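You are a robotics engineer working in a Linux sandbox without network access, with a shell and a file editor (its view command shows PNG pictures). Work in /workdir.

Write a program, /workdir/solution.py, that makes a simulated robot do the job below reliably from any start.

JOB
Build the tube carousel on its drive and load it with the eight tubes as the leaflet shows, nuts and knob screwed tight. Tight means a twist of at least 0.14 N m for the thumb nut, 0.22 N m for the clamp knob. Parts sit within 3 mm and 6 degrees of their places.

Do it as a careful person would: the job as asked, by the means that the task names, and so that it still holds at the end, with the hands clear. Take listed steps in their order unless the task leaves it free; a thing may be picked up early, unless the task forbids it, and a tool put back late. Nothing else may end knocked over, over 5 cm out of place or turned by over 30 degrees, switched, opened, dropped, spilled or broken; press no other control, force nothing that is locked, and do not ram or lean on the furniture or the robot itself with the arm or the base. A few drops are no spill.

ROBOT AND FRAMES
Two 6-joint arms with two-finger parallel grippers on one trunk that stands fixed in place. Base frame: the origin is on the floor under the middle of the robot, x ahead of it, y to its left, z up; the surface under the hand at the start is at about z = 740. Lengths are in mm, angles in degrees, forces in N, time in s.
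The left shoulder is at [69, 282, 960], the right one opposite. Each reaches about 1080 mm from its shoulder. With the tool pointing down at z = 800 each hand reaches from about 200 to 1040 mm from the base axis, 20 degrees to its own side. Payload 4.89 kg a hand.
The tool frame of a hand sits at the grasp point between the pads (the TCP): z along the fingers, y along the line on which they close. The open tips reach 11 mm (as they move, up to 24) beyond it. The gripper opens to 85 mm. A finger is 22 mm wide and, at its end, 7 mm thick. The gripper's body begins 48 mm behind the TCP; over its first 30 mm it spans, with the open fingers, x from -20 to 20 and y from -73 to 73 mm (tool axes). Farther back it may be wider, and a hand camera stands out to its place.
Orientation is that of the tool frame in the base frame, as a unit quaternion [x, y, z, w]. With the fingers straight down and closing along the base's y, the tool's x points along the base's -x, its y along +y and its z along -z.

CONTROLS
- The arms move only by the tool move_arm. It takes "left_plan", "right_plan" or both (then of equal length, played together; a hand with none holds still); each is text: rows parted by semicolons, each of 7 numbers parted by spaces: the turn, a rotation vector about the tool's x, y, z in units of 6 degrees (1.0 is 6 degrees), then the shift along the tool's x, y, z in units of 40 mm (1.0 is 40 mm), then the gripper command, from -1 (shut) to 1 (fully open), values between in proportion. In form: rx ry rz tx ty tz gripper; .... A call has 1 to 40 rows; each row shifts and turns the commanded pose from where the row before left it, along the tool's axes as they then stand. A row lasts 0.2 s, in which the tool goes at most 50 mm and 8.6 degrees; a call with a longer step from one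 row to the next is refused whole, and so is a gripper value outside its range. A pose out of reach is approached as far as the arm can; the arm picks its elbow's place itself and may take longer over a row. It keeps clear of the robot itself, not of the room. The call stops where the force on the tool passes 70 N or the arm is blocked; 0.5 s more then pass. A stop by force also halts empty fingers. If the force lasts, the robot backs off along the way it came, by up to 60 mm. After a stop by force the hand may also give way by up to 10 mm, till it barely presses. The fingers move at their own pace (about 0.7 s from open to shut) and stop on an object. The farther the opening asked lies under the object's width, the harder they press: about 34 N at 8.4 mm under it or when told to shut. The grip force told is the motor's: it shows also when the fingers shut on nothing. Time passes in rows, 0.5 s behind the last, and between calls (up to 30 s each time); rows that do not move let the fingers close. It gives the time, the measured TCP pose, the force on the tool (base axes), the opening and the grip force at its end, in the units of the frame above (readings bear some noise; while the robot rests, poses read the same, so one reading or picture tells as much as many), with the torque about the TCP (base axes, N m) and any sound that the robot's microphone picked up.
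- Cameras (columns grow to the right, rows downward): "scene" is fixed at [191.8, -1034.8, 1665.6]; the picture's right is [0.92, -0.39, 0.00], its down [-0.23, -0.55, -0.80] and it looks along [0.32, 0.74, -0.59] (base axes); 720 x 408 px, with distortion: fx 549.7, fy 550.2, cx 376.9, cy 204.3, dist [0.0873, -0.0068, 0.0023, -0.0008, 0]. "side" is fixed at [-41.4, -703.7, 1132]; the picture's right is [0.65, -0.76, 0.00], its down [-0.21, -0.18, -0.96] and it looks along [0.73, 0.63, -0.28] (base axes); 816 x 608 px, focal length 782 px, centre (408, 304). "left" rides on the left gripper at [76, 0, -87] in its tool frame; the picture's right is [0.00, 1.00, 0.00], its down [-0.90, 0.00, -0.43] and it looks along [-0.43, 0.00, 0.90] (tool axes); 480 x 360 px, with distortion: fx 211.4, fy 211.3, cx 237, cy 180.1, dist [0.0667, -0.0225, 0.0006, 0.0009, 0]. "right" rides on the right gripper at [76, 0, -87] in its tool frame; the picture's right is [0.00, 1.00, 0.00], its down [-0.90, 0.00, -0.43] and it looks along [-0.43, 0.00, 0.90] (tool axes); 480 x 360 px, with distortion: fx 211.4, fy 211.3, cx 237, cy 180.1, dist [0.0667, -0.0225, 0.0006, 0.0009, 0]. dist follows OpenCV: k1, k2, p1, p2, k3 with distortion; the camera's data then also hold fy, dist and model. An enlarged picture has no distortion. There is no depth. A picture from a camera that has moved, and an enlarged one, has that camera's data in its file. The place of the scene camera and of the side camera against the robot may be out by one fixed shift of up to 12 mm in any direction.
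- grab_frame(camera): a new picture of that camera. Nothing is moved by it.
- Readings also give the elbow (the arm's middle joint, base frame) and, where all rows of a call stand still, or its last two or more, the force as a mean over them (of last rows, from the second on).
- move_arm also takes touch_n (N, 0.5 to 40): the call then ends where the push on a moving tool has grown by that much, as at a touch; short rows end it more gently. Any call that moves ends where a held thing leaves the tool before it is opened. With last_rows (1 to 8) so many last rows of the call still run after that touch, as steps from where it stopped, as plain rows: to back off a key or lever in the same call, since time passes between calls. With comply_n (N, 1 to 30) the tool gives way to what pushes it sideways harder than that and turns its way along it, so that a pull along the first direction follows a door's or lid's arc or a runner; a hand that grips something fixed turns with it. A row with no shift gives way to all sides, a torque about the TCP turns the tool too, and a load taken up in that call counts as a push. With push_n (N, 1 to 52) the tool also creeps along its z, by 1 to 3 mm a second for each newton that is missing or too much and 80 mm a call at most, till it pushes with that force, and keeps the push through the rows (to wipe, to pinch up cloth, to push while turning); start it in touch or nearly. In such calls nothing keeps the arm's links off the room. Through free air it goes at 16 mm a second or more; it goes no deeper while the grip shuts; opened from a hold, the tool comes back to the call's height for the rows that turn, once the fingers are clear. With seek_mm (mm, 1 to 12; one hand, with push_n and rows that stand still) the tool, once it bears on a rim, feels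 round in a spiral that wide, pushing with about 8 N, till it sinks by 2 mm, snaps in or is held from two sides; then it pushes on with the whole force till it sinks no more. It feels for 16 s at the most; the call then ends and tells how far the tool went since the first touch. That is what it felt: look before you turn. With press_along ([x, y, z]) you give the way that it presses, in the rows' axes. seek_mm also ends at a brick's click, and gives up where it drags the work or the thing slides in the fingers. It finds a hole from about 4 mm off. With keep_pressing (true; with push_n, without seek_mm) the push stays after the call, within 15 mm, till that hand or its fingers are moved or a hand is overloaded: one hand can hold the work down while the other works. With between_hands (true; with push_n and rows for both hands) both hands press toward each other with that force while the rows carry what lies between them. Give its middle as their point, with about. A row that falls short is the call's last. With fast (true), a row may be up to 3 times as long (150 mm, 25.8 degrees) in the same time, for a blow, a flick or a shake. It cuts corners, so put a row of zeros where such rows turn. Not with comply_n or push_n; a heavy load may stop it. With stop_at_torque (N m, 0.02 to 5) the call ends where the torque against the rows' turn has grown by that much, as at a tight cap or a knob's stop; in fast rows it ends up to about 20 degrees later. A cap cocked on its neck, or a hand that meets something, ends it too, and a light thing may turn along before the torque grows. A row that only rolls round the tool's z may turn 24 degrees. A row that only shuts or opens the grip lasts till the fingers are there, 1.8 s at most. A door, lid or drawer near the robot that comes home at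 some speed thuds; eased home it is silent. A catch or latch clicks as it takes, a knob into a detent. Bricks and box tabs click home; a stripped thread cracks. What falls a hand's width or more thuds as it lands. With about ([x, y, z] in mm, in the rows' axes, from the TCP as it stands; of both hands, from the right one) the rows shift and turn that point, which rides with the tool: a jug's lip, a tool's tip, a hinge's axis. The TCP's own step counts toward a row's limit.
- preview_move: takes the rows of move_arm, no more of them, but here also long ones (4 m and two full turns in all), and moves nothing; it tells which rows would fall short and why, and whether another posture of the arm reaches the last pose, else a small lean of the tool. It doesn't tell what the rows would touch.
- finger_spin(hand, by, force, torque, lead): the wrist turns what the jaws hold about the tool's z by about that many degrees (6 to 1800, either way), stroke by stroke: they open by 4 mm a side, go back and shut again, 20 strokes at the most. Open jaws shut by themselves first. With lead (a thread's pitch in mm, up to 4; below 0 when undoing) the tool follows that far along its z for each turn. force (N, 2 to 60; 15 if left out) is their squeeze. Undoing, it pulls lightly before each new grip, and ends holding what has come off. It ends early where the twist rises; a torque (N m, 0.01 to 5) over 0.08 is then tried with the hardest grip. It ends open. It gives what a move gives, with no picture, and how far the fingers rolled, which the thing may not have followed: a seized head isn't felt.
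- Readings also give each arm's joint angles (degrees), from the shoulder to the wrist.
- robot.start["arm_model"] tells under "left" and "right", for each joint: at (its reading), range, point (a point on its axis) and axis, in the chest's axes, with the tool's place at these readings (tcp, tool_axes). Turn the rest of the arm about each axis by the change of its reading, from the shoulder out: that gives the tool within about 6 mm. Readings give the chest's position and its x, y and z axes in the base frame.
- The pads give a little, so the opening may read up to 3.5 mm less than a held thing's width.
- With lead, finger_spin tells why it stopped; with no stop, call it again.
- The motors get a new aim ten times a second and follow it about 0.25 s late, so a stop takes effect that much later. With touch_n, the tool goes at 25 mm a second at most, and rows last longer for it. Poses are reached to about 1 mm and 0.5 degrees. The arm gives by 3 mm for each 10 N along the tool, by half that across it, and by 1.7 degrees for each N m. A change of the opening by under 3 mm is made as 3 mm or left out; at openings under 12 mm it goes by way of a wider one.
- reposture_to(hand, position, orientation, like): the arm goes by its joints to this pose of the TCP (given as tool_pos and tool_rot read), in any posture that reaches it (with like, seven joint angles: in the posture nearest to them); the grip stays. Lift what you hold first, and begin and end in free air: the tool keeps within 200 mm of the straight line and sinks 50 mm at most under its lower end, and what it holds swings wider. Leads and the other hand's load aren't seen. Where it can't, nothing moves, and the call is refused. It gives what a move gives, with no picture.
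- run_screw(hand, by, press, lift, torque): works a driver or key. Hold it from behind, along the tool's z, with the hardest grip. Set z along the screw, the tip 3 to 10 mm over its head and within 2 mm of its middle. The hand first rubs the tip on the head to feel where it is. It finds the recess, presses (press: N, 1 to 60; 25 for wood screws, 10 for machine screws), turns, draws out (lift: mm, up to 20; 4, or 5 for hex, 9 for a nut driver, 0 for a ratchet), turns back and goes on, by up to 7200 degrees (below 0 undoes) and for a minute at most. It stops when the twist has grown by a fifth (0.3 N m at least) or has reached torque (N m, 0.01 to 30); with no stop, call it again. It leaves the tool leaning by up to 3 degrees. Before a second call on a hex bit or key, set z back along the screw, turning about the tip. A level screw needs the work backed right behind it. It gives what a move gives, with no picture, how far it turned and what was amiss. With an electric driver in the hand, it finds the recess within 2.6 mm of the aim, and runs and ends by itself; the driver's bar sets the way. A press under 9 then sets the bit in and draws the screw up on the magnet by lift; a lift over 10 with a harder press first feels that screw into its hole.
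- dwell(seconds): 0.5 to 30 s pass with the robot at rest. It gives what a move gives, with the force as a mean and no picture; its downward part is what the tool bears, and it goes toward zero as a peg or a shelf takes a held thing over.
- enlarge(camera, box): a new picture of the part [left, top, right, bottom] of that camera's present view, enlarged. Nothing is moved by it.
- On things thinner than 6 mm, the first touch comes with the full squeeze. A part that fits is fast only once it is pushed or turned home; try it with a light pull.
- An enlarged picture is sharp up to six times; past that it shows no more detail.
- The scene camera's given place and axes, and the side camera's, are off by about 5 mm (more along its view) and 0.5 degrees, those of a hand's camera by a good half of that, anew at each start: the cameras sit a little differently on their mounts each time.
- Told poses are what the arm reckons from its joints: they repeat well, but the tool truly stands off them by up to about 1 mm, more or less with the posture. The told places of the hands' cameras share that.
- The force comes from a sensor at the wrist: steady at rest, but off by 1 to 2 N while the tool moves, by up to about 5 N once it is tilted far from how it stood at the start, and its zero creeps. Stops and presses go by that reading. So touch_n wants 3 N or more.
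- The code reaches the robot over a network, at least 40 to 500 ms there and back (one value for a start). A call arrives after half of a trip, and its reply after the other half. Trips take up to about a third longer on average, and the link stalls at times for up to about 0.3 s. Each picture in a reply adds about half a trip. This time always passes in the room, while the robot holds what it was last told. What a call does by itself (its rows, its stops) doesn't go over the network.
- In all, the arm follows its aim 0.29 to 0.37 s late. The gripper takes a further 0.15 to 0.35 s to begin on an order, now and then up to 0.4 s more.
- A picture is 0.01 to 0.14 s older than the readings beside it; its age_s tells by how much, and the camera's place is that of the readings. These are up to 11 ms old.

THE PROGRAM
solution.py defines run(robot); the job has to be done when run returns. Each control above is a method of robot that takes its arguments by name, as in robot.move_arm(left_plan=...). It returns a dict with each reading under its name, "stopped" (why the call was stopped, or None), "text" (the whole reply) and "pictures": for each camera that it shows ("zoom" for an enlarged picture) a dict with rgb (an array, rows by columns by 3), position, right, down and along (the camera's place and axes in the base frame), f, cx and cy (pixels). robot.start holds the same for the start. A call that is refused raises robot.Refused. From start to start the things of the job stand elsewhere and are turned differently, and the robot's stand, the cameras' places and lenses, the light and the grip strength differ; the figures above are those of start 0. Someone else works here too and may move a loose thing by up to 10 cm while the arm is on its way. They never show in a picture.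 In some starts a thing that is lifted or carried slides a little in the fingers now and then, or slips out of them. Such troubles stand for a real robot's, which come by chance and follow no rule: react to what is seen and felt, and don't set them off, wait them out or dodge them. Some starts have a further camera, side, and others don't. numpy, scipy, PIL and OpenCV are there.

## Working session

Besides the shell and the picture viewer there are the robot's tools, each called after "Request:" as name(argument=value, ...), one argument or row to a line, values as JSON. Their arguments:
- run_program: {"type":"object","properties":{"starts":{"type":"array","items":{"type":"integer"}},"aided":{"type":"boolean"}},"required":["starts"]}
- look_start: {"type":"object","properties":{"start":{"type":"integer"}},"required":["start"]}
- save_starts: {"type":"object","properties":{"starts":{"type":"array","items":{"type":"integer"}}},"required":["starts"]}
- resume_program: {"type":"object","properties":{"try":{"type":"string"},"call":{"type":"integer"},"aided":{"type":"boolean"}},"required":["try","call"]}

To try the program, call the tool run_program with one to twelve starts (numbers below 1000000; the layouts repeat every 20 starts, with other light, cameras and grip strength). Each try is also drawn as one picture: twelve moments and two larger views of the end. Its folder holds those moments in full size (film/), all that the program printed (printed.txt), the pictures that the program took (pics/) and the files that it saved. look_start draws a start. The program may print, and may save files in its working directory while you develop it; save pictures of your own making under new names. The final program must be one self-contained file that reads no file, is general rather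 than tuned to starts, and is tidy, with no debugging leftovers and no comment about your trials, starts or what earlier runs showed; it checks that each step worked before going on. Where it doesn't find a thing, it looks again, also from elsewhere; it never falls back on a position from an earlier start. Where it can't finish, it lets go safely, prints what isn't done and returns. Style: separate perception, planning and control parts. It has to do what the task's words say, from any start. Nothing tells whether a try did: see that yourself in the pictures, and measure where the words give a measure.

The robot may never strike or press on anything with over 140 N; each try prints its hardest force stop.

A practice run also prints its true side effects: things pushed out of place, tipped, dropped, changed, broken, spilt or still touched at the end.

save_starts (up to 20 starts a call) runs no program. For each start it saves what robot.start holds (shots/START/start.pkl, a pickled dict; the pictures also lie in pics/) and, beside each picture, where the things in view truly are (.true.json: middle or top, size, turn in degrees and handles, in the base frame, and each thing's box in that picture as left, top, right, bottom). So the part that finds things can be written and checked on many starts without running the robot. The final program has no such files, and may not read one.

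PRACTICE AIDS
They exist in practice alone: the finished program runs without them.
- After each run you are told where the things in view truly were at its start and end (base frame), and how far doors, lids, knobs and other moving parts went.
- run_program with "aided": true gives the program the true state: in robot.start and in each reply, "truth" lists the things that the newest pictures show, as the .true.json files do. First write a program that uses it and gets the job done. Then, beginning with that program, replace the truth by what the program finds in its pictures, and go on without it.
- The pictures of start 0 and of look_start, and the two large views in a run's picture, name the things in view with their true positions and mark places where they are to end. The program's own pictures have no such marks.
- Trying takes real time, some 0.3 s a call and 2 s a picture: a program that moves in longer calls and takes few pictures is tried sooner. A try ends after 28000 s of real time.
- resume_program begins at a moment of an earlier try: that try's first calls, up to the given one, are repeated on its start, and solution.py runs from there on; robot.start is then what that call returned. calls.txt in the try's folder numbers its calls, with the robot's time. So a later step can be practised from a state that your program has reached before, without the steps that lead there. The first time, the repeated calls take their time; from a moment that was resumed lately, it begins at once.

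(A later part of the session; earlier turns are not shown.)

Request:
run_program(
  starts=[7,17,18,19],
  aided=true,
)

```text
start 7: the program ran to its end; ended at 1555 s after 786 calls; force stops 0; side effects: none; picture: runs/023_start7/film.png
truly, at the start (base frame, mm): thrust ring middle [527.0, 112.0, 746.0], turned 135.0 degrees; lower disc middle [666.0, 254.0, 772.0], turned -90.0 degrees; upper disc middle [715.0, -150.0, 751.0], turned -81.0 degrees; spacer middle [925.0, 435.0, 760.0], turned -80.0 degrees; spacer middle [793.0, 123.0, 760.0], turned 21.0 degrees; spacer middle [646.0, 386.0, 760.0], turned -119.0 degrees; spacer middle [451.0, 88.0, 760.0], turned -106.0 degrees; cream-capped saline tube middle [805.0, 350.0, 794.0], turned -90.0 degrees; cream-capped saline tube middle [853.0, 300.0, 794.0], turned -90.0 degrees; blue-capped broth tube middle [805.0, 250.0, 794.0], turned -90.0 degrees; blue-capped broth tube middle [853.0, 200.0, 794.0], turned -90.0 degrees; blue-capped broth tube middle [805.0, 300.0, 794.0], turned -90.0 degrees; blue-capped broth tube middle [853.0, 350.0, 794.0], turned -90.0 degrees; cream-capped saline tube middle [853.0, 250.0, 794.0], turned -90.0 degrees; cream-capped saline tube middle [805.0, 200.0, 794.0], turned -90.0 degrees; thumb nut middle [757.0, 73.0, 747.0], turned 54.0 degrees
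truly, at the end (base frame, mm): thrust ring middle [664.0, 40.0, 782.0], turned 151.0 degrees; lower disc middle [664.0, 40.0, 820.0], turned -90.0 degrees; upper disc middle [664.0, 40.0, 847.0], turned -90.0 degrees; spacer middle [700.0, 4.0, 816.0], turned -126.0 degrees; spacer middle [628.0, 5.0, 816.0], turned -158.0 degrees; spacer middle [700.0, 76.0, 816.0], turned -53.0 degrees; spacer middle [629.0, 76.0, 816.0], turned -90.0 degrees; cream-capped saline tube middle [733.0, 11.0, 842.0], turned -99.0 degrees; cream-capped saline tube middle [692.0, -28.0, 842.0], turned 179.0 degrees; blue-capped broth tube middle [596.0, 68.0, 842.0], turned -101.0 degrees; blue-capped broth tube middle [733.0, 68.0, 842.0], turned -60.0 degrees; blue-capped broth tube middle [636.0, 108.0, 842.0], turned -55.0 degrees; blue-capped broth tube middle [693.0, 108.0, 842.0], turned 149.0 degrees; cream-capped saline tube middle [636.0, -29.0, 842.0], turned -79.0 degrees; cream-capped saline tube middle [596.0, 11.0, 842.0], turned -23.0 degrees; thumb nut middle [629.0, 76.0, 853.0], turned -8.0 degrees
Setback: the thrust ring was dropped.
Setback: the thumb nut was dropped.
Setback: the spacer was dropped.
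Setback: the spacer was dropped.
Setback: the thumb nut was dropped.
Setback: the thumb nut was dropped.
Setback: the thumb nut was dropped.
Setback: the blue-capped tube was dropped.
Setback: the blue-capped tube lies otherwise than was thought.
Setback: the blue-capped tube lies otherwise than was thought.
Setback: the blue-capped tube was dropped.
Setback: the blue-capped tube slipped out of the fingers.
Setback: the fingers closed to 12.2 mm, not on the blue-capped tube.
Setback: the blue-capped tube isn't where it was thought to be.
Setback: the blue-capped tube was dropped.
Setback: the cream-capped tube was dropped.
Setback: the cream-capped tube was dropped.
Setback: the cream-capped tube was dropped.
The carousel is built, tightened and loaded.

start 17: the program ran to its end; ended at 1176 s after 575 calls; force stops 0; side effects: none; picture: runs/023_start17/film.png
truly, at the start (base frame, mm): thrust ring middle [482.0, -81.0, 746.0], turned 116.0 degrees; lower disc middle [617.0, 234.0, 772.0], turned -92.0 degrees; upper disc middle [650.0, -161.0, 751.0], turned -90.0 degrees; spacer middle [485.0, 508.0, 760.0], turned 134.0 degrees; spacer middle [925.0, 324.0, 760.0], turned 162.0 degrees; spacer middle [622.0, 406.0, 760.0], turned -1.0 degrees; spacer middle [457.0, 310.0, 760.0], turned -112.0 degrees; cream-capped saline tube middle [755.0, 350.0, 794.0], turned -90.0 degrees; cream-capped saline tube middle [803.0, 300.0, 794.0], turned -90.0 degrees; blue-capped broth tube middle [755.0, 250.0, 794.0], turned -90.0 degrees; blue-capped broth tube middle [803.0, 200.0, 794.0], turned -90.0 degrees; blue-capped broth tube middle [755.0, 300.0, 794.0], turned -90.0 degrees; blue-capped broth tube middle [803.0, 350.0, 794.0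], turned -90.0 degrees; cream-capped saline tube middle [803.0, 250.0, 794.0], turned -90.0 degrees; cream-capped saline tube middle [755.0, 200.0, 794.0], turned -90.0 degrees; thumb nut middle [473.0, 145.0, 747.0], turned -101.0 degrees
truly, at the end (base frame, mm): thrust ring middle [614.0, 41.0, 782.0], turned 115.0 degrees; lower disc middle [614.0, 40.0, 820.0], turned -89.0 degrees; upper disc middle [614.0, 40.0, 847.0], turned -89.0 degrees; spacer middle [649.0, 76.0, 816.0], turned 105.0 degrees; spacer middle [579.0, 4.0, 816.0], turned -139.0 degrees; spacer middle [650.0, 5.0, 816.0], turned -142.0 degrees; spacer middle [578.0, 75.0, 816.0], turned -126.0 degrees; cream-capped saline tube middle [546.0, 10.0, 842.0], turned -120.0 degrees; cream-capped saline tube middle [643.0, -29.0, 842.0], turned -179.0 degrees; blue-capped broth tube middle [682.0, 69.0, 842.0], turned -48.0 degrees; blue-capped broth tube middle [585.0, 107.0, 842.0], turned -93.0 degrees; blue-capped broth tube middle [546.0, 67.0, 842.0], turned 93.0 degrees; blue-capped broth tube middle [642.0, 108.0, 842.0], turned 146.0 degrees; cream-capped saline tube middle [587.0, -30.0, 842.0], turned -95.0 degrees; cream-capped saline tube middle [683.0, 12.0, 842.0], turned -88.0 degrees; thumb nut middle [649.0, 76.0, 853.0], turned -86.0 degrees
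Setback: the spacer was dropped.
Setback: the spacer was dropped.
Setback: the fingers closed to 12.4 mm, not on the thumb nut.
Setback: the thumb nut was dropped.
Setback: the clamp knob was dropped.
Setback: the blue-capped tube was dropped.
Setback: the blue-capped tube was dropped.
Setback: the blue-capped tube slipped out of the fingers.
Setback: the blue-capped tube was dropped.
The carousel is built, tightened and loaded.

start 18: the program ran to its end; ended at 1304 s after 637 calls; force stops 0; side effects: none; picture: runs/023_start18/film.png
truly, at the start (base frame, mm): thrust ring middle [467.0, 76.0, 746.0], turned 5.0 degrees; lower disc middle [614.0, 190.0, 772.0], turned -81.0 degrees; upper disc middle [647.0, -210.0, 751.0], turned 158.0 degrees; spacer middle [669.0, 441.0, 760.0], turned -130.0 degrees; spacer middle [432.0, 238.0, 760.0], turned -174.0 degrees; spacer middle [728.0, 419.0, 760.0], turned -9.0 degrees; spacer middle [858.0, 330.0, 760.0], turned 30.0 degrees; cream-capped saline tube middle [755.0, 300.0, 794.0], turned -90.0 degrees; cream-capped saline tube middle [803.0, 250.0, 794.0], turned -90.0 degrees; blue-capped broth tube middle [755.0, 200.0, 794.0], turned -90.0 degrees; blue-capped broth tube middle [803.0, 150.0, 794.0], turned -90.0 degrees; blue-capped broth tube middle [755.0, 250.0, 794.0], turned -90.0 degrees; blue-capped broth tube middle [803.0, 300.0, 794.0], turned -90.0 degrees; cream-capped saline tube middle [803.0, 200.0, 794.0], turned -90.0 degrees; cream-capped saline tube middle [755.0, 150.0, 794.0], turned -90.0 degrees; thumb nut middle [730.0, 4.0, 747.0], turned -95.0 degrees
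truly, at the end (base frame, mm): thrust ring middle [615.0, -10.0, 782.0], turned 14.0 degrees; lower disc middle [614.0, -10.0, 820.0], turned -89.0 degrees; upper disc middle [614.0, -10.0, 847.0], turned -179.0 degrees; spacer middle [579.0, -46.0, 816.0], turned -142.0 degrees; spacer middle [578.0, 25.0, 816.0], turned 164.0 degrees; spacer middle [650.0, -45.0, 816.0], turned -8.0 degrees; spacer middle [649.0, 25.0, 816.0], turned 44.0 degrees; cream-capped saline tube middle [546.0, -40.0, 842.0], turned -117.0 degrees; cream-capped saline tube middle [643.0, -79.0, 842.0], turned -179.0 degrees; blue-capped broth tube middle [641.0, 59.0, 842.0], turned -162.0 degrees; blue-capped broth tube middle [546.0, 17.0, 842.0], turned -22.0 degrees; blue-capped broth tube middle [682.0, 19.0, 842.0], turned -74.0 degrees; blue-capped broth tube middle [584.0, 58.0, 842.0], turned -118.0 degrees; cream-capped saline tube middle [587.0, -79.0, 842.0], turned -91.0 degrees; cream-capped saline tube middle [683.0, -38.0, 842.0], turned -73.0 degrees; thumb nut middle [578.0, 25.0, 853.0], turned -86.0 degrees
Setback: the thrust ring was dropped.
Setback: the thumb nut slipped out of the fingers.
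Setback: the spacer was dropped.
Setback: the thumb nut was dropped.
Setback: the thumb nut slipped out of the fingers.
Setback: the right hand has no clear way to [395. 231. 885.].
Setback: the clamp knob was dropped.
Setback: the blue-capped tube was dropped.
Setback: the blue-capped tube slipped out of the fingers.
Setback: the blue-capped tube was dropped.
Setback: the blue-capped tube was dropped.
Setback: the blue-capped tube was dropped.
Setback: the cream-capped tube was dropped.
Setback: the cream-capped tube was dropped.
The carousel is built, tightened and loaded.

start 19: the program ran to its end; ended at 2039 s after 1160 calls; force stops 0; side effects: none; picture: runs/023_start19/film.png
truly, at the start (base frame, mm): thrust ring middle [450.0, 155.0, 746.0], turned -105.0 degrees; lower disc middle [613.0, 173.0, 772.0], turned -88.0 degrees; upper disc middle [619.0, -179.0, 751.0], turned -165.0 degrees; spacer middle [304.0, 130.0, 760.0], turned -95.0 degrees; spacer middle [487.0, 273.0, 760.0], turned -61.0 degrees; spacer middle [608.0, 315.0, 760.0], turned -97.0 degrees; spacer middle [625.0, 454.0, 760.0], turned 50.0 degrees; cream-capped saline tube middle [755.0, 300.0, 794.0], turned -90.0 degrees; cream-capped saline tube middle [803.0, 250.0, 794.0], turned -90.0 degrees; blue-capped broth tube middle [755.0, 200.0, 794.0], turned -90.0 degrees; blue-capped broth tube middle [803.0, 150.0, 794.0], turned -90.0 degrees; blue-capped broth tube middle [755.0, 250.0, 794.0], turned -90.0 degrees; blue-capped broth tube middle [803.0, 300.0, 794.0], turned -90.0 degrees; cream-capped saline tube middle [803.0, 200.0, 794.0], turned -90.0 degrees; cream-capped saline tube middle [755.0, 150.0, 794.0], turned -90.0 degrees; thumb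 nut middle [395.0, -219.0, 747.0], turned -107.0 degrees
truly, at the end (base frame, mm): thrust ring middle [614.0, -11.0, 782.0], turned -134.0 degrees; lower disc middle [614.0, -10.0, 820.0], turned -89.0 degrees; upper disc middle [614.0, -10.0, 847.0], turned -89.0 degrees; spacer middle [578.0, 24.0, 816.0], turned -80.0 degrees; spacer middle [650.0, -45.0, 816.0], turned -91.0 degrees; spacer middle [649.0, 26.0, 816.0], turned -91.0 degrees; spacer middle [579.0, -45.0, 816.0], turned 67.0 degrees; cream-capped saline tube middle [683.0, -37.0, 842.0], turned -89.0 degrees; cream-capped saline tube middle [547.0, -40.0, 842.0], turned -103.0 degrees; blue-capped broth tube middle [682.0, 42.0, 755.0], turned -74.0 degrees; blue-capped broth tube middle [641.0, 59.0, 842.0], turned -104.0 degrees; blue-capped broth tube middle [682.0, 20.0, 842.0], turned -74.0 degrees; blue-capped broth tube middle [584.0, 58.0, 842.0], turned 137.0 degrees; cream-capped saline tube middle [643.0, -79.0, 842.0], turned -35.0 degrees; cream-capped saline tube middle [588.0, -79.0, 842.0], turned -32.0 degrees; thumb nut middle [579.0, -46.0, 853.0], turned -124.0 degrees
Setback: the thrust ring isn't where it was thought to be.
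Setback: the lower disc was dropped.
Setback: the spacer was dropped.
Setback: the spacer was dropped.
Setback: the thumb nut was dropped.
Setback: the clamp knob was dropped.
Setback: the blue-capped tube was dropped.
Setback: the blue-capped tube was dropped.
IMPASSE no blue-capped tube is to be seen
Setback: the cream-capped tube was dropped.
Setback: the fingers closed to 12.0 mm, not on the cream-capped tube.
Setback: the cream-capped tube lies otherwise than was thought.
Setback: the cream-capped tube was dropped.
Setback: the cream-capped tube isn't where it was thought to be.
Setback: the cream-capped tube isn't where it was thought to be.
Setback: the cream-capped tube lies otherwise than was thought.
Setback: the cream-capped tube can't be got at as it seems to lie.
Setback: the cream-capped tube isn't where it was thought to be.
Setback: the cream-capped tube slipped out of the fingers.
Setback: the fingers met something on their way to the cream-capped tube.
Setback: the fingers met something on their way to the cream-capped tube.
The carousel is built, tightened and loaded.
```

```bash
cd /workdir && ls && cat build.sh && wc -l src/* && awk 'length>120{print FILENAME": "FNR}' src/*
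```

```text
build.sh
cal0.pkl
dev_tail.py
devlib.py
dr.sh
e1.py
e2.py
e3.py
e4.py
e5.py
e6.py
e7.py
edit.py
exp.py
explib.py
explib2.py
f.sh
geo.py
last.sh
leaf.pkl
mkexp.sh
mont.py
ov.py
pics
runs
shots
solution.py
src
src_v1
src_v2
start0
t10.py
t11.py
t12.py
t13.py
t14.py
t15.py
t16.py
t17.py
t18.py
t19.py
t2.py
t20.py
t21.py
t22.py
t23.py
t24.py
t25.py
t26.py
t27.py
t28.py
t29.py
t3.py
t4.py
t5.py
t6.py
t7.py
t8.py
t9.py
t_col.py
t_geo.py
tr.py
view
x_disc.py
x_drop.py
x_fall.py
#!/bin/bash
cd /workdir; cat src/*.py > solution.py; [ "$1" = dev ] && cat dev_tail.py >> solution.py; [ -n "$2" ] && cat $2 >> solution.py; python3 -c "import solution" && wc -l solution.py
  182 src/00_geometry.py
  121 src/05_things.py
   55 src/07_body.py
  222 src/10_edges.py
  359 src/20_shapes.py
  439 src/30_planning.py
  169 src/40_control.py
  178 src/45_scout.py
  259 src/50_job.py
 1984 total
src/30_planning.py: 354
```

```bash
cd /workdir && cat src/00_geometry.py src/05_things.py src/07_body.py
```

```text
"""Builds the tube carousel on its drive and loads it with the eight tubes.

The file runs from geometry and the things of the job through perception, planning and control to the
job itself. Lengths are in mm, angles in degrees, forces in N, all in the robot's base frame.
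"""
from contextlib import suppress
from copy import copy
from dataclasses import dataclass, field, replace
from functools import lru_cache
from itertools import chain, compress, product

import cv2
import numpy as np
from scipy.optimize import least_squares
from scipy.spatial.transform import Rotation

# ======================================================================================
# GEOMETRY
# ======================================================================================

X, Y, Z = np.eye(3)


def unit(v):
    v = np.asarray(v, float)
    return v / np.maximum(np.linalg.norm(v, axis=-1, keepdims=True), 1e-9)


def turn(axis, degrees=1.0):
    return cv2.Rodrigues(np.radians(degrees) * np.asarray(axis, float))[0]


def heading(degrees):
    a = np.radians(degrees)
    return np.stack([np.cos(a), np.sin(a), np.zeros_like(a)], -1)


def bearing(v):
    return float(np.degrees(np.arctan2(v[1], v[0])))


def wrap(degrees, period=360.0):
    return (degrees + period / 2) % period - period / 2


def angle_between(a, b):
    return float(np.degrees(np.arccos(np.clip(unit(a) @ unit(b), -1, 1))))


def swing(a, b):
    """The shortest turn that takes direction a to direction b, as a rotation vector."""
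    return unit(np.cross(a, b)) * angle_between(a, b)


def flat_distance(a, b):
    return float(np.hypot(a[0] - b[0], a[1] - b[1]))


def at_height(p, z):
    return np.array([p[0], p[1], z], float)


class Pose:
    """A rigid frame: origin p and axes R (columns)."""

    def __init__(self, p=(0, 0, 0), R=None):
        self.p = np.array(p, float)
        self.R = np.eye(3) if R is None else np.array(R, float)

    def __matmul__(self, other):
        return Pose(self.p + self.R @ other.p, self.R @ other.R)

    def inverse(self):
        return Pose(-self.R.T @ self.p, self.R.T)

    def apply(self, points):
        return np.asarray(points, float) @ self.R.T + self.p

    def local(self, points):
        return (np.asarray(points, float) - self.p) @ self.R

    def shifted(self, by):
        return Pose(self.p + by, self.R)

    def nudged(self, step):
        """Shifted by step[:3] and turned by the rotation vector step[3:6], in its own axes."""
        return self @ Pose(step[:3], turn(step[3:6]))

    def turn_to(self, other):
        return Rotation.from_matrix(self.R.T @ other.R).as_rotvec(degrees=True)

    @property
    def axis(self):
        return self.R[:, 2]

    @property
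    def yaw(self):
        return bearing(self.R[:, 0])

    @property
    def pitch(self):
        """The turn about its y axis, which is to be level, that leans it from upright."""
        return bearing((self.R[2, 2], -self.R[2, 0]))


def upright(p, yaw=0.0):
    return Pose(p, turn(Z, yaw))


def leaning(yaw, pitch):
    return turn(Z, yaw) @ turn(Y, pitch)


def pointing_down(yaw=0.0):
    """Tool axes with the fingers down; at yaw 0 the camera is on the robot's side and looks ahead."""
    return turn(Z, yaw) @ np.diag([-1.0, 1.0, -1.0])


class Solid:
    """A box (half has three sizes) or a cylinder (half is its radius and half its height) about a pose."""

    def __init__(self, pose, half):
        self.pose, self.half, self.round = pose, np.array(half, float), len(half) == 2

    def placed(self, pose):
        return Solid(pose @ self.pose, self.half)

    def grown(self, by):
        return Solid(self.pose, self.half + by)

    @property
    def top(self):
        return self.hull()[:, 2].max()

    @property
    def bears(self):
        """Whether it is a level slab, broad enough for a dropped part to stay on."""
        return bool(self.pose.axis[2] > 0.99 and self.half[:-1].min() >= 40 and self.half[-1] <= 20)

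    def distance(self, points):
        q = np.abs(self.pose.local(points))
        if self.round:
            q = np.stack([np.hypot(q[..., 0], q[..., 1]), q[..., 2]], -1)
        q = q - self.half
        return np.linalg.norm(np.maximum(q, 0), axis=-1) + np.minimum(q.max(-1), 0)

    def entry(self, eye, points):
        """For each point, after what share of the way from the eye to it the solid is met; 1 if it isn't."""
        start = self.pose.local(eye)
        ray = self.pose.local(points) - start + 1e-9
        flat = slice(2 if self.round else 0, 3)
        half = self.half[1:] if self.round else self.half
        bounds = (np.array([-half, half])[:, None] - start[flat]) / ray[:, flat]
        enter, leave = bounds.min(0).max(1), bounds.max(0).min(1)
        if self.round:
            power = (ray[:, :2] ** 2).sum(1)
            nearest = -(ray[:, :2] @ start[:2]) / power
            spread = np.sqrt(np.maximum(nearest ** 2 - (start[:2] @ start[:2] - self.half[0] ** 2) / power, 0))
            enter, leave = np.maximum(enter, nearest - spread), np.minimum(leave, nearest + spread)
        return np.where(np.maximum(enter, 0) < np.minimum(leave, 1), enter, 1.0)

    def blocks(self, eye, points):
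        return self.entry(eye, points) < 1

    def hull(self, spacing=np.inf):
        """Points on its surface: those that span it, and more if they are to lie closer than spacing."""
        ticks = [np.linspace(-h, h, int(2 * h / spacing) + 2) for h in self.half]
        if self.round:
            rim = self.half[0] * heading(np.linspace(0, 360, 10 + int(self.half[0] / 2), endpoint=False))
            return self.pose.apply(np.concatenate([rim + z * Z for z in ticks[1]]))
        grid = np.stack(np.meshgrid(*ticks), -1).reshape(-1, 3)
        return self.pose.apply(grid[np.isclose(np.abs(grid), self.half).any(1)])


def box(low, high):
    return Solid(Pose(np.add(low, high) / 2), np.subtract(high, low) / 2)


def cylinder(radius, low, high, centre=(0, 0)):
    return Solid(Pose(at_height(centre, (low + high) / 2)), (radius, (high - low) / 2))


# ======================================================================================
# THE THINGS OF THE JOB
# ======================================================================================

TABLE = 740.0
AXIS = np.zeros((1, 3))
STUDS = 50 * heading(45 + 90 * np.arange(4.0))
POCKETS = 74 * heading(22.5 + 45 * np.arange(8.0))
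SCREWS = np.array([[x, y, 8.3] for x in (-63, 63) for y in (-68, 68)])
RACK_PLACES = np.array([[x, y, 4] for x in (24, -24) for y in (75, 25, -25, -75)])
SHAFT_TOP, STUD_TOP = 132.0, 115.0                  # above the table, on the drive


@dataclass(frozen=True, eq=False)
class Kind:
    """A kind of part. Its frame has the origin in the middle of the underside and z along its axis."""
    name: str
    colour: str
    radius: float
    height: float
    solids: tuple           # the first is the one to hold it by
    seat: float             # how high above the table its underside ends up
    entry: float            # how high the underside is when it first meets what it goes on or into
    grip_width: float
    grip_level: float       # the fingers close on the axis at this level ...
    grip_depth: float       # ... and this far beyond the TCP,
    floor: float = 0.0      # their tips staying above this level
    spare_levels: tuple = ()    # where else to hold it when it is hard to get at
    squeeze: float = 12.0   # by how much less than its width the jaws are asked to open
    snag: float = 12.0      # how far above its rest it is at least, if it has caught on something
    period: float = 0.0     # the turn after which it looks the same; 0 for a round part
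    reversible: bool = False    # whether either end may be its underside
    glide: float = 0.0      # how far it slides down by itself, where the hand can't follow
    thread: float = 0.0     # length of thread that it runs down
    pitch: float = 0.0
    torque: float = 0.0     # N m to tighten it with

    def depth(self, axes):
        """How far the part reaches below its origin when it has these axes."""
        return -min((solid.hull() @ axes[2]).min() for solid in self.solids)


RING = Kind("thrust ring", "brass", 22, 12, (cylinder(22, 0, 12),), seat=36, entry=SHAFT_TOP,
            grip_width=44, grip_level=6, grip_depth=18, reversible=True, glide=28)
LOWER_DISC = Kind("lower disc", "black", 90, 64,
                  (cylinder(16, 8, 48), cylinder(90, 0, 8), *(cylinder(3, 8, 67, s) for s in STUDS)),
                  seat=48, entry=SHAFT_TOP, grip_width=32, grip_level=33, grip_depth=14, floor=8, period=90)
SPACER = Kind("spacer", "orange", 9, 40, (cylinder(9, 0, 40),), seat=56, entry=STUD_TOP,
              grip_width=18, grip_level=26, grip_depth=14, squeeze=9, reversible=True)
UPPER_DISC = Kind("upper disc", "grey", 90, 22, (cylinder(16, 4, 22), cylinder(90, 0, 4)), seat=96,
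                  entry=SHAFT_TOP, grip_width=32, grip_level=13, grip_depth=16, floor=4, period=90)
NUT = Kind("thumb nut", "brass", 11, 14, (cylinder(11, 4, 14), cylinder(7, 0, 4)), seat=100, entry=STUD_TOP,
           grip_width=21.5, grip_level=8, grip_depth=18, squeeze=9, snag=5, thread=6, pitch=1.0, torque=0.2)
KNOB = Kind("clamp knob", "red", 20, 22, (cylinder(20, 8, 22), cylinder(11, 0, 8)), seat=118, entry=SHAFT_TOP,
            grip_width=39.5, grip_level=13, grip_depth=14, snag=6, thread=7.5, pitch=1.25, torque=0.32)
BLUE_TUBE, CREAM_TUBE = (
    Kind(f"{colour}-capped tube", colour, 9, 100, (cylinder(9.2, 84, 100), cylinder(8, 0, 84)), seat=52,
         entry=100, grip_width=18.3, grip_level=88, grip_depth=13, spare_levels=(62, 36, 10), squeeze=6, snag=4.5)
    for colour in ("blue", "cream"))
TUBES = (BLUE_TUBE, CREAM_TUBE)

# The leaflet's steps: which parts go where on the carousel. With the drive's arrow pointing along -x,
# the blue caps fill the half on the +y side.
STEPS = {RING: AXIS, LOWER_DISC: AXIS, SPACER: STUDS, UPPER_DISC: AXIS, NUT: STUDS, KNOB: AXIS,
         BLUE_TUBE: POCKETS[:4], CREAM_TUBE: POCKETS[4:]}


@dataclass(eq=False)
class Part:
    kind: Kind
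    pose: Pose
    tried: list = field(default_factory=list)       # poses of the tool in which a hand failed to take it

    @property
    def middle(self):
        return self.pose.apply(self.kind.height / 2 * Z)

    @property
    def body(self):
        """The middle of the piece that it is held by."""
        return self.pose.apply(self.kind.solids[0].pose.p)

    @property
    def lean(self):
        return angle_between(self.pose.axis, Z)

    @property
    def standing(self):
        return self.lean < 12

    def solids(self):
        return [solid.placed(self.pose) for solid in self.kind.solids]

    def hull(self, spacing=np.inf):
        return np.concatenate([solid.hull(spacing) for solid in self.solids()])

    def frames(self):
        """The poses that describe it equally well and whose y axis is level, for the pads to close along."""
        kind, axis = self.kind, self.pose.axis
        if kind.period or not 12 < self.lean < 168:
            return [self.pose @ Pose(R=turn(Z, spin)) for spin in np.arange(0, 360, kind.period or 15)]
        ends = [Pose(self.pose.p, leaning(bearing(axis), self.lean))]
        if kind.reversible:
            ends.append(ends[0] @ Pose(kind.height * Z, turn(Y, 180)))
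        return [end @ Pose(R=turn(Z, spin)) for end in ends for spin in (0, 180)]


# The fixtures, each in its own frame on the table. The drive's arrow points along its -x.
ARROW_SOLIDS = tuple(box((x - 13, -half, 0), (x, half, 9)) for x, half in ((-66, 14.5), (-79, 9.5), (-91, 5)))
DRIVE_SOLIDS = (box((-70, -75, 0), (70, 75, 8)), *ARROW_SOLIDS, cylinder(56, 0, 32), cylinder(24, 32, 36),
                cylinder(8.5, 36, 88), cylinder(4, 88, SHAFT_TOP))
RACK_SOLIDS = (box((-45, -99, 0), (45, 99, 35)), box((-45, -110, 0), (45, 110, 4)))
LEAFLET_SHEET = Pose((0, 0, 2), turn(Y, -60))       # x runs up the sheet from the middle of its foot
LEAFLET_SOLIDS = (box((0, -213, -6), (307, 213, 4)).placed(LEAFLET_SHEET), box((0, -210, 0), (195, 210, 3)),
                  box((80, -150, 0), (195, 150, 130)))
# The rack is screwed to the bench, so the walls and the stores along them stand fixed in its frame.
WALL_SOLIDS = (box((206, -1500, -50), (400, 1500, 1500)), box((-1500, 362, -50), (400, 600, 1500)),
               box((75, -1500, 0), (210, -620, 110)))
TABLE_EDGES = (-605, -920)                          # front and right, in the rack's frame


# ======================================================================================
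# THE ROBOT'S BODY
# ======================================================================================

SIDES = {"left": 1, "right": -1}
WAITING = {"left": (400, 330, 1060), "right": (400, -380, 1060)}     # where an idle hand stays
WIDE_OPEN = 85.0
PAD_HALF = 11.0
CAMERA = Pose((76.2, 0, -86.6), turn(Y, -25.5) @ turn(Z, 90))        # nominal, in the tool's frame
ROLL_LIMIT = 170.0
UPPER_ARM, FOREARM = 425.0, 392.0
HOUSING = np.array([[0, 0, -100, 39], [0, 0, -130, 41], [0, 0, -160, 43], [0, 0, -195, 46], [80, 0, -101, 27],
                    [55, 0, -118, 22], [-42, 0, -100, 22]], float)   # balls: middle and radius


def tip_reach(opening):
    """How far the finger tips lie beyond the TCP."""
    return 23.7 - 12.7 * ((opening - 15) / 70) ** 2


def gripper_solids(opening):
    """The pads, the links behind them and the palm, in the tool's frame."""
    tip, inner = tip_reach(opening), opening / 2
    finger = [((-PAD_HALF, inner, tip - 20), (PAD_HALF, inner + 7.5, tip)),
              ((-PAD_HALF, inner, tip - 38), (PAD_HALF, inner + 13, tip - 20)),
              ((-15, inner + 1, tip - 56), (15, inner + 30, tip - 38)),
              ((-20, 10, -95), (20, 62 + opening / 6.5, tip - 56))]
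    mirrored = [((a[0], -b[1], a[2]), (b[0], -a[1], b[2])) for a, b in finger]
    return [box(*corners) for corners in finger + mirrored] + [box((-20, -38, -95), (20, 38, -48))]


class Arm:
    """Where an arm's joints lie for a pose of its tool, with the elbow up. slack is below 0 out of reach."""

    def __init__(self, side, tool):
        sign = SIDES[side]
        shoulder = np.array([60, 420 * sign, 960.0])
        wrist = tool.p - 242 * tool.axis
        span = max(flat_distance(wrist, shoulder), 135.0)
        self.bearing = bearing(wrist - shoulder) + sign * np.degrees(np.arcsin(134 / span))
        inward = heading(self.bearing - 90 * sign)
        outward = sign * unit(np.cross(inward, tool.axis))
        self.roll = np.degrees(np.arctan2(-outward @ tool.R[:, 1], -outward @ tool.R[:, 0]))
        end = wrist - 100 * outward - 127 * inward
        length, ahead = np.linalg.norm(end - shoulder), unit(end - shoulder)
        self.stretch = length / (UPPER_ARM + FOREARM)
        self.slack = min(800 * (0.98 - self.stretch), 800 * (self.stretch - 0.27), span - 240,
                         ROLL_LIMIT - abs(self.roll), 100 * (0.88 - abs(inward @ tool.axis)))
        along = min((UPPER_ARM ** 2 - FOREARM ** 2 + length ** 2) / (2 * length), UPPER_ARM)
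        self.elbow = shoulder + along * ahead + np.sqrt(UPPER_ARM ** 2 - along ** 2) * sign * np.cross(inward, ahead)
        joints = np.array([wrist, wrist - 100 * outward, end + 63 * inward, end, self.elbow])
        forearm = np.linspace(end, self.elbow, 8)[1:-1]
        self.balls = np.concatenate([np.c_[joints, [62, 62, 55, 62, 70]], np.c_[forearm, [45] * 6]])
```

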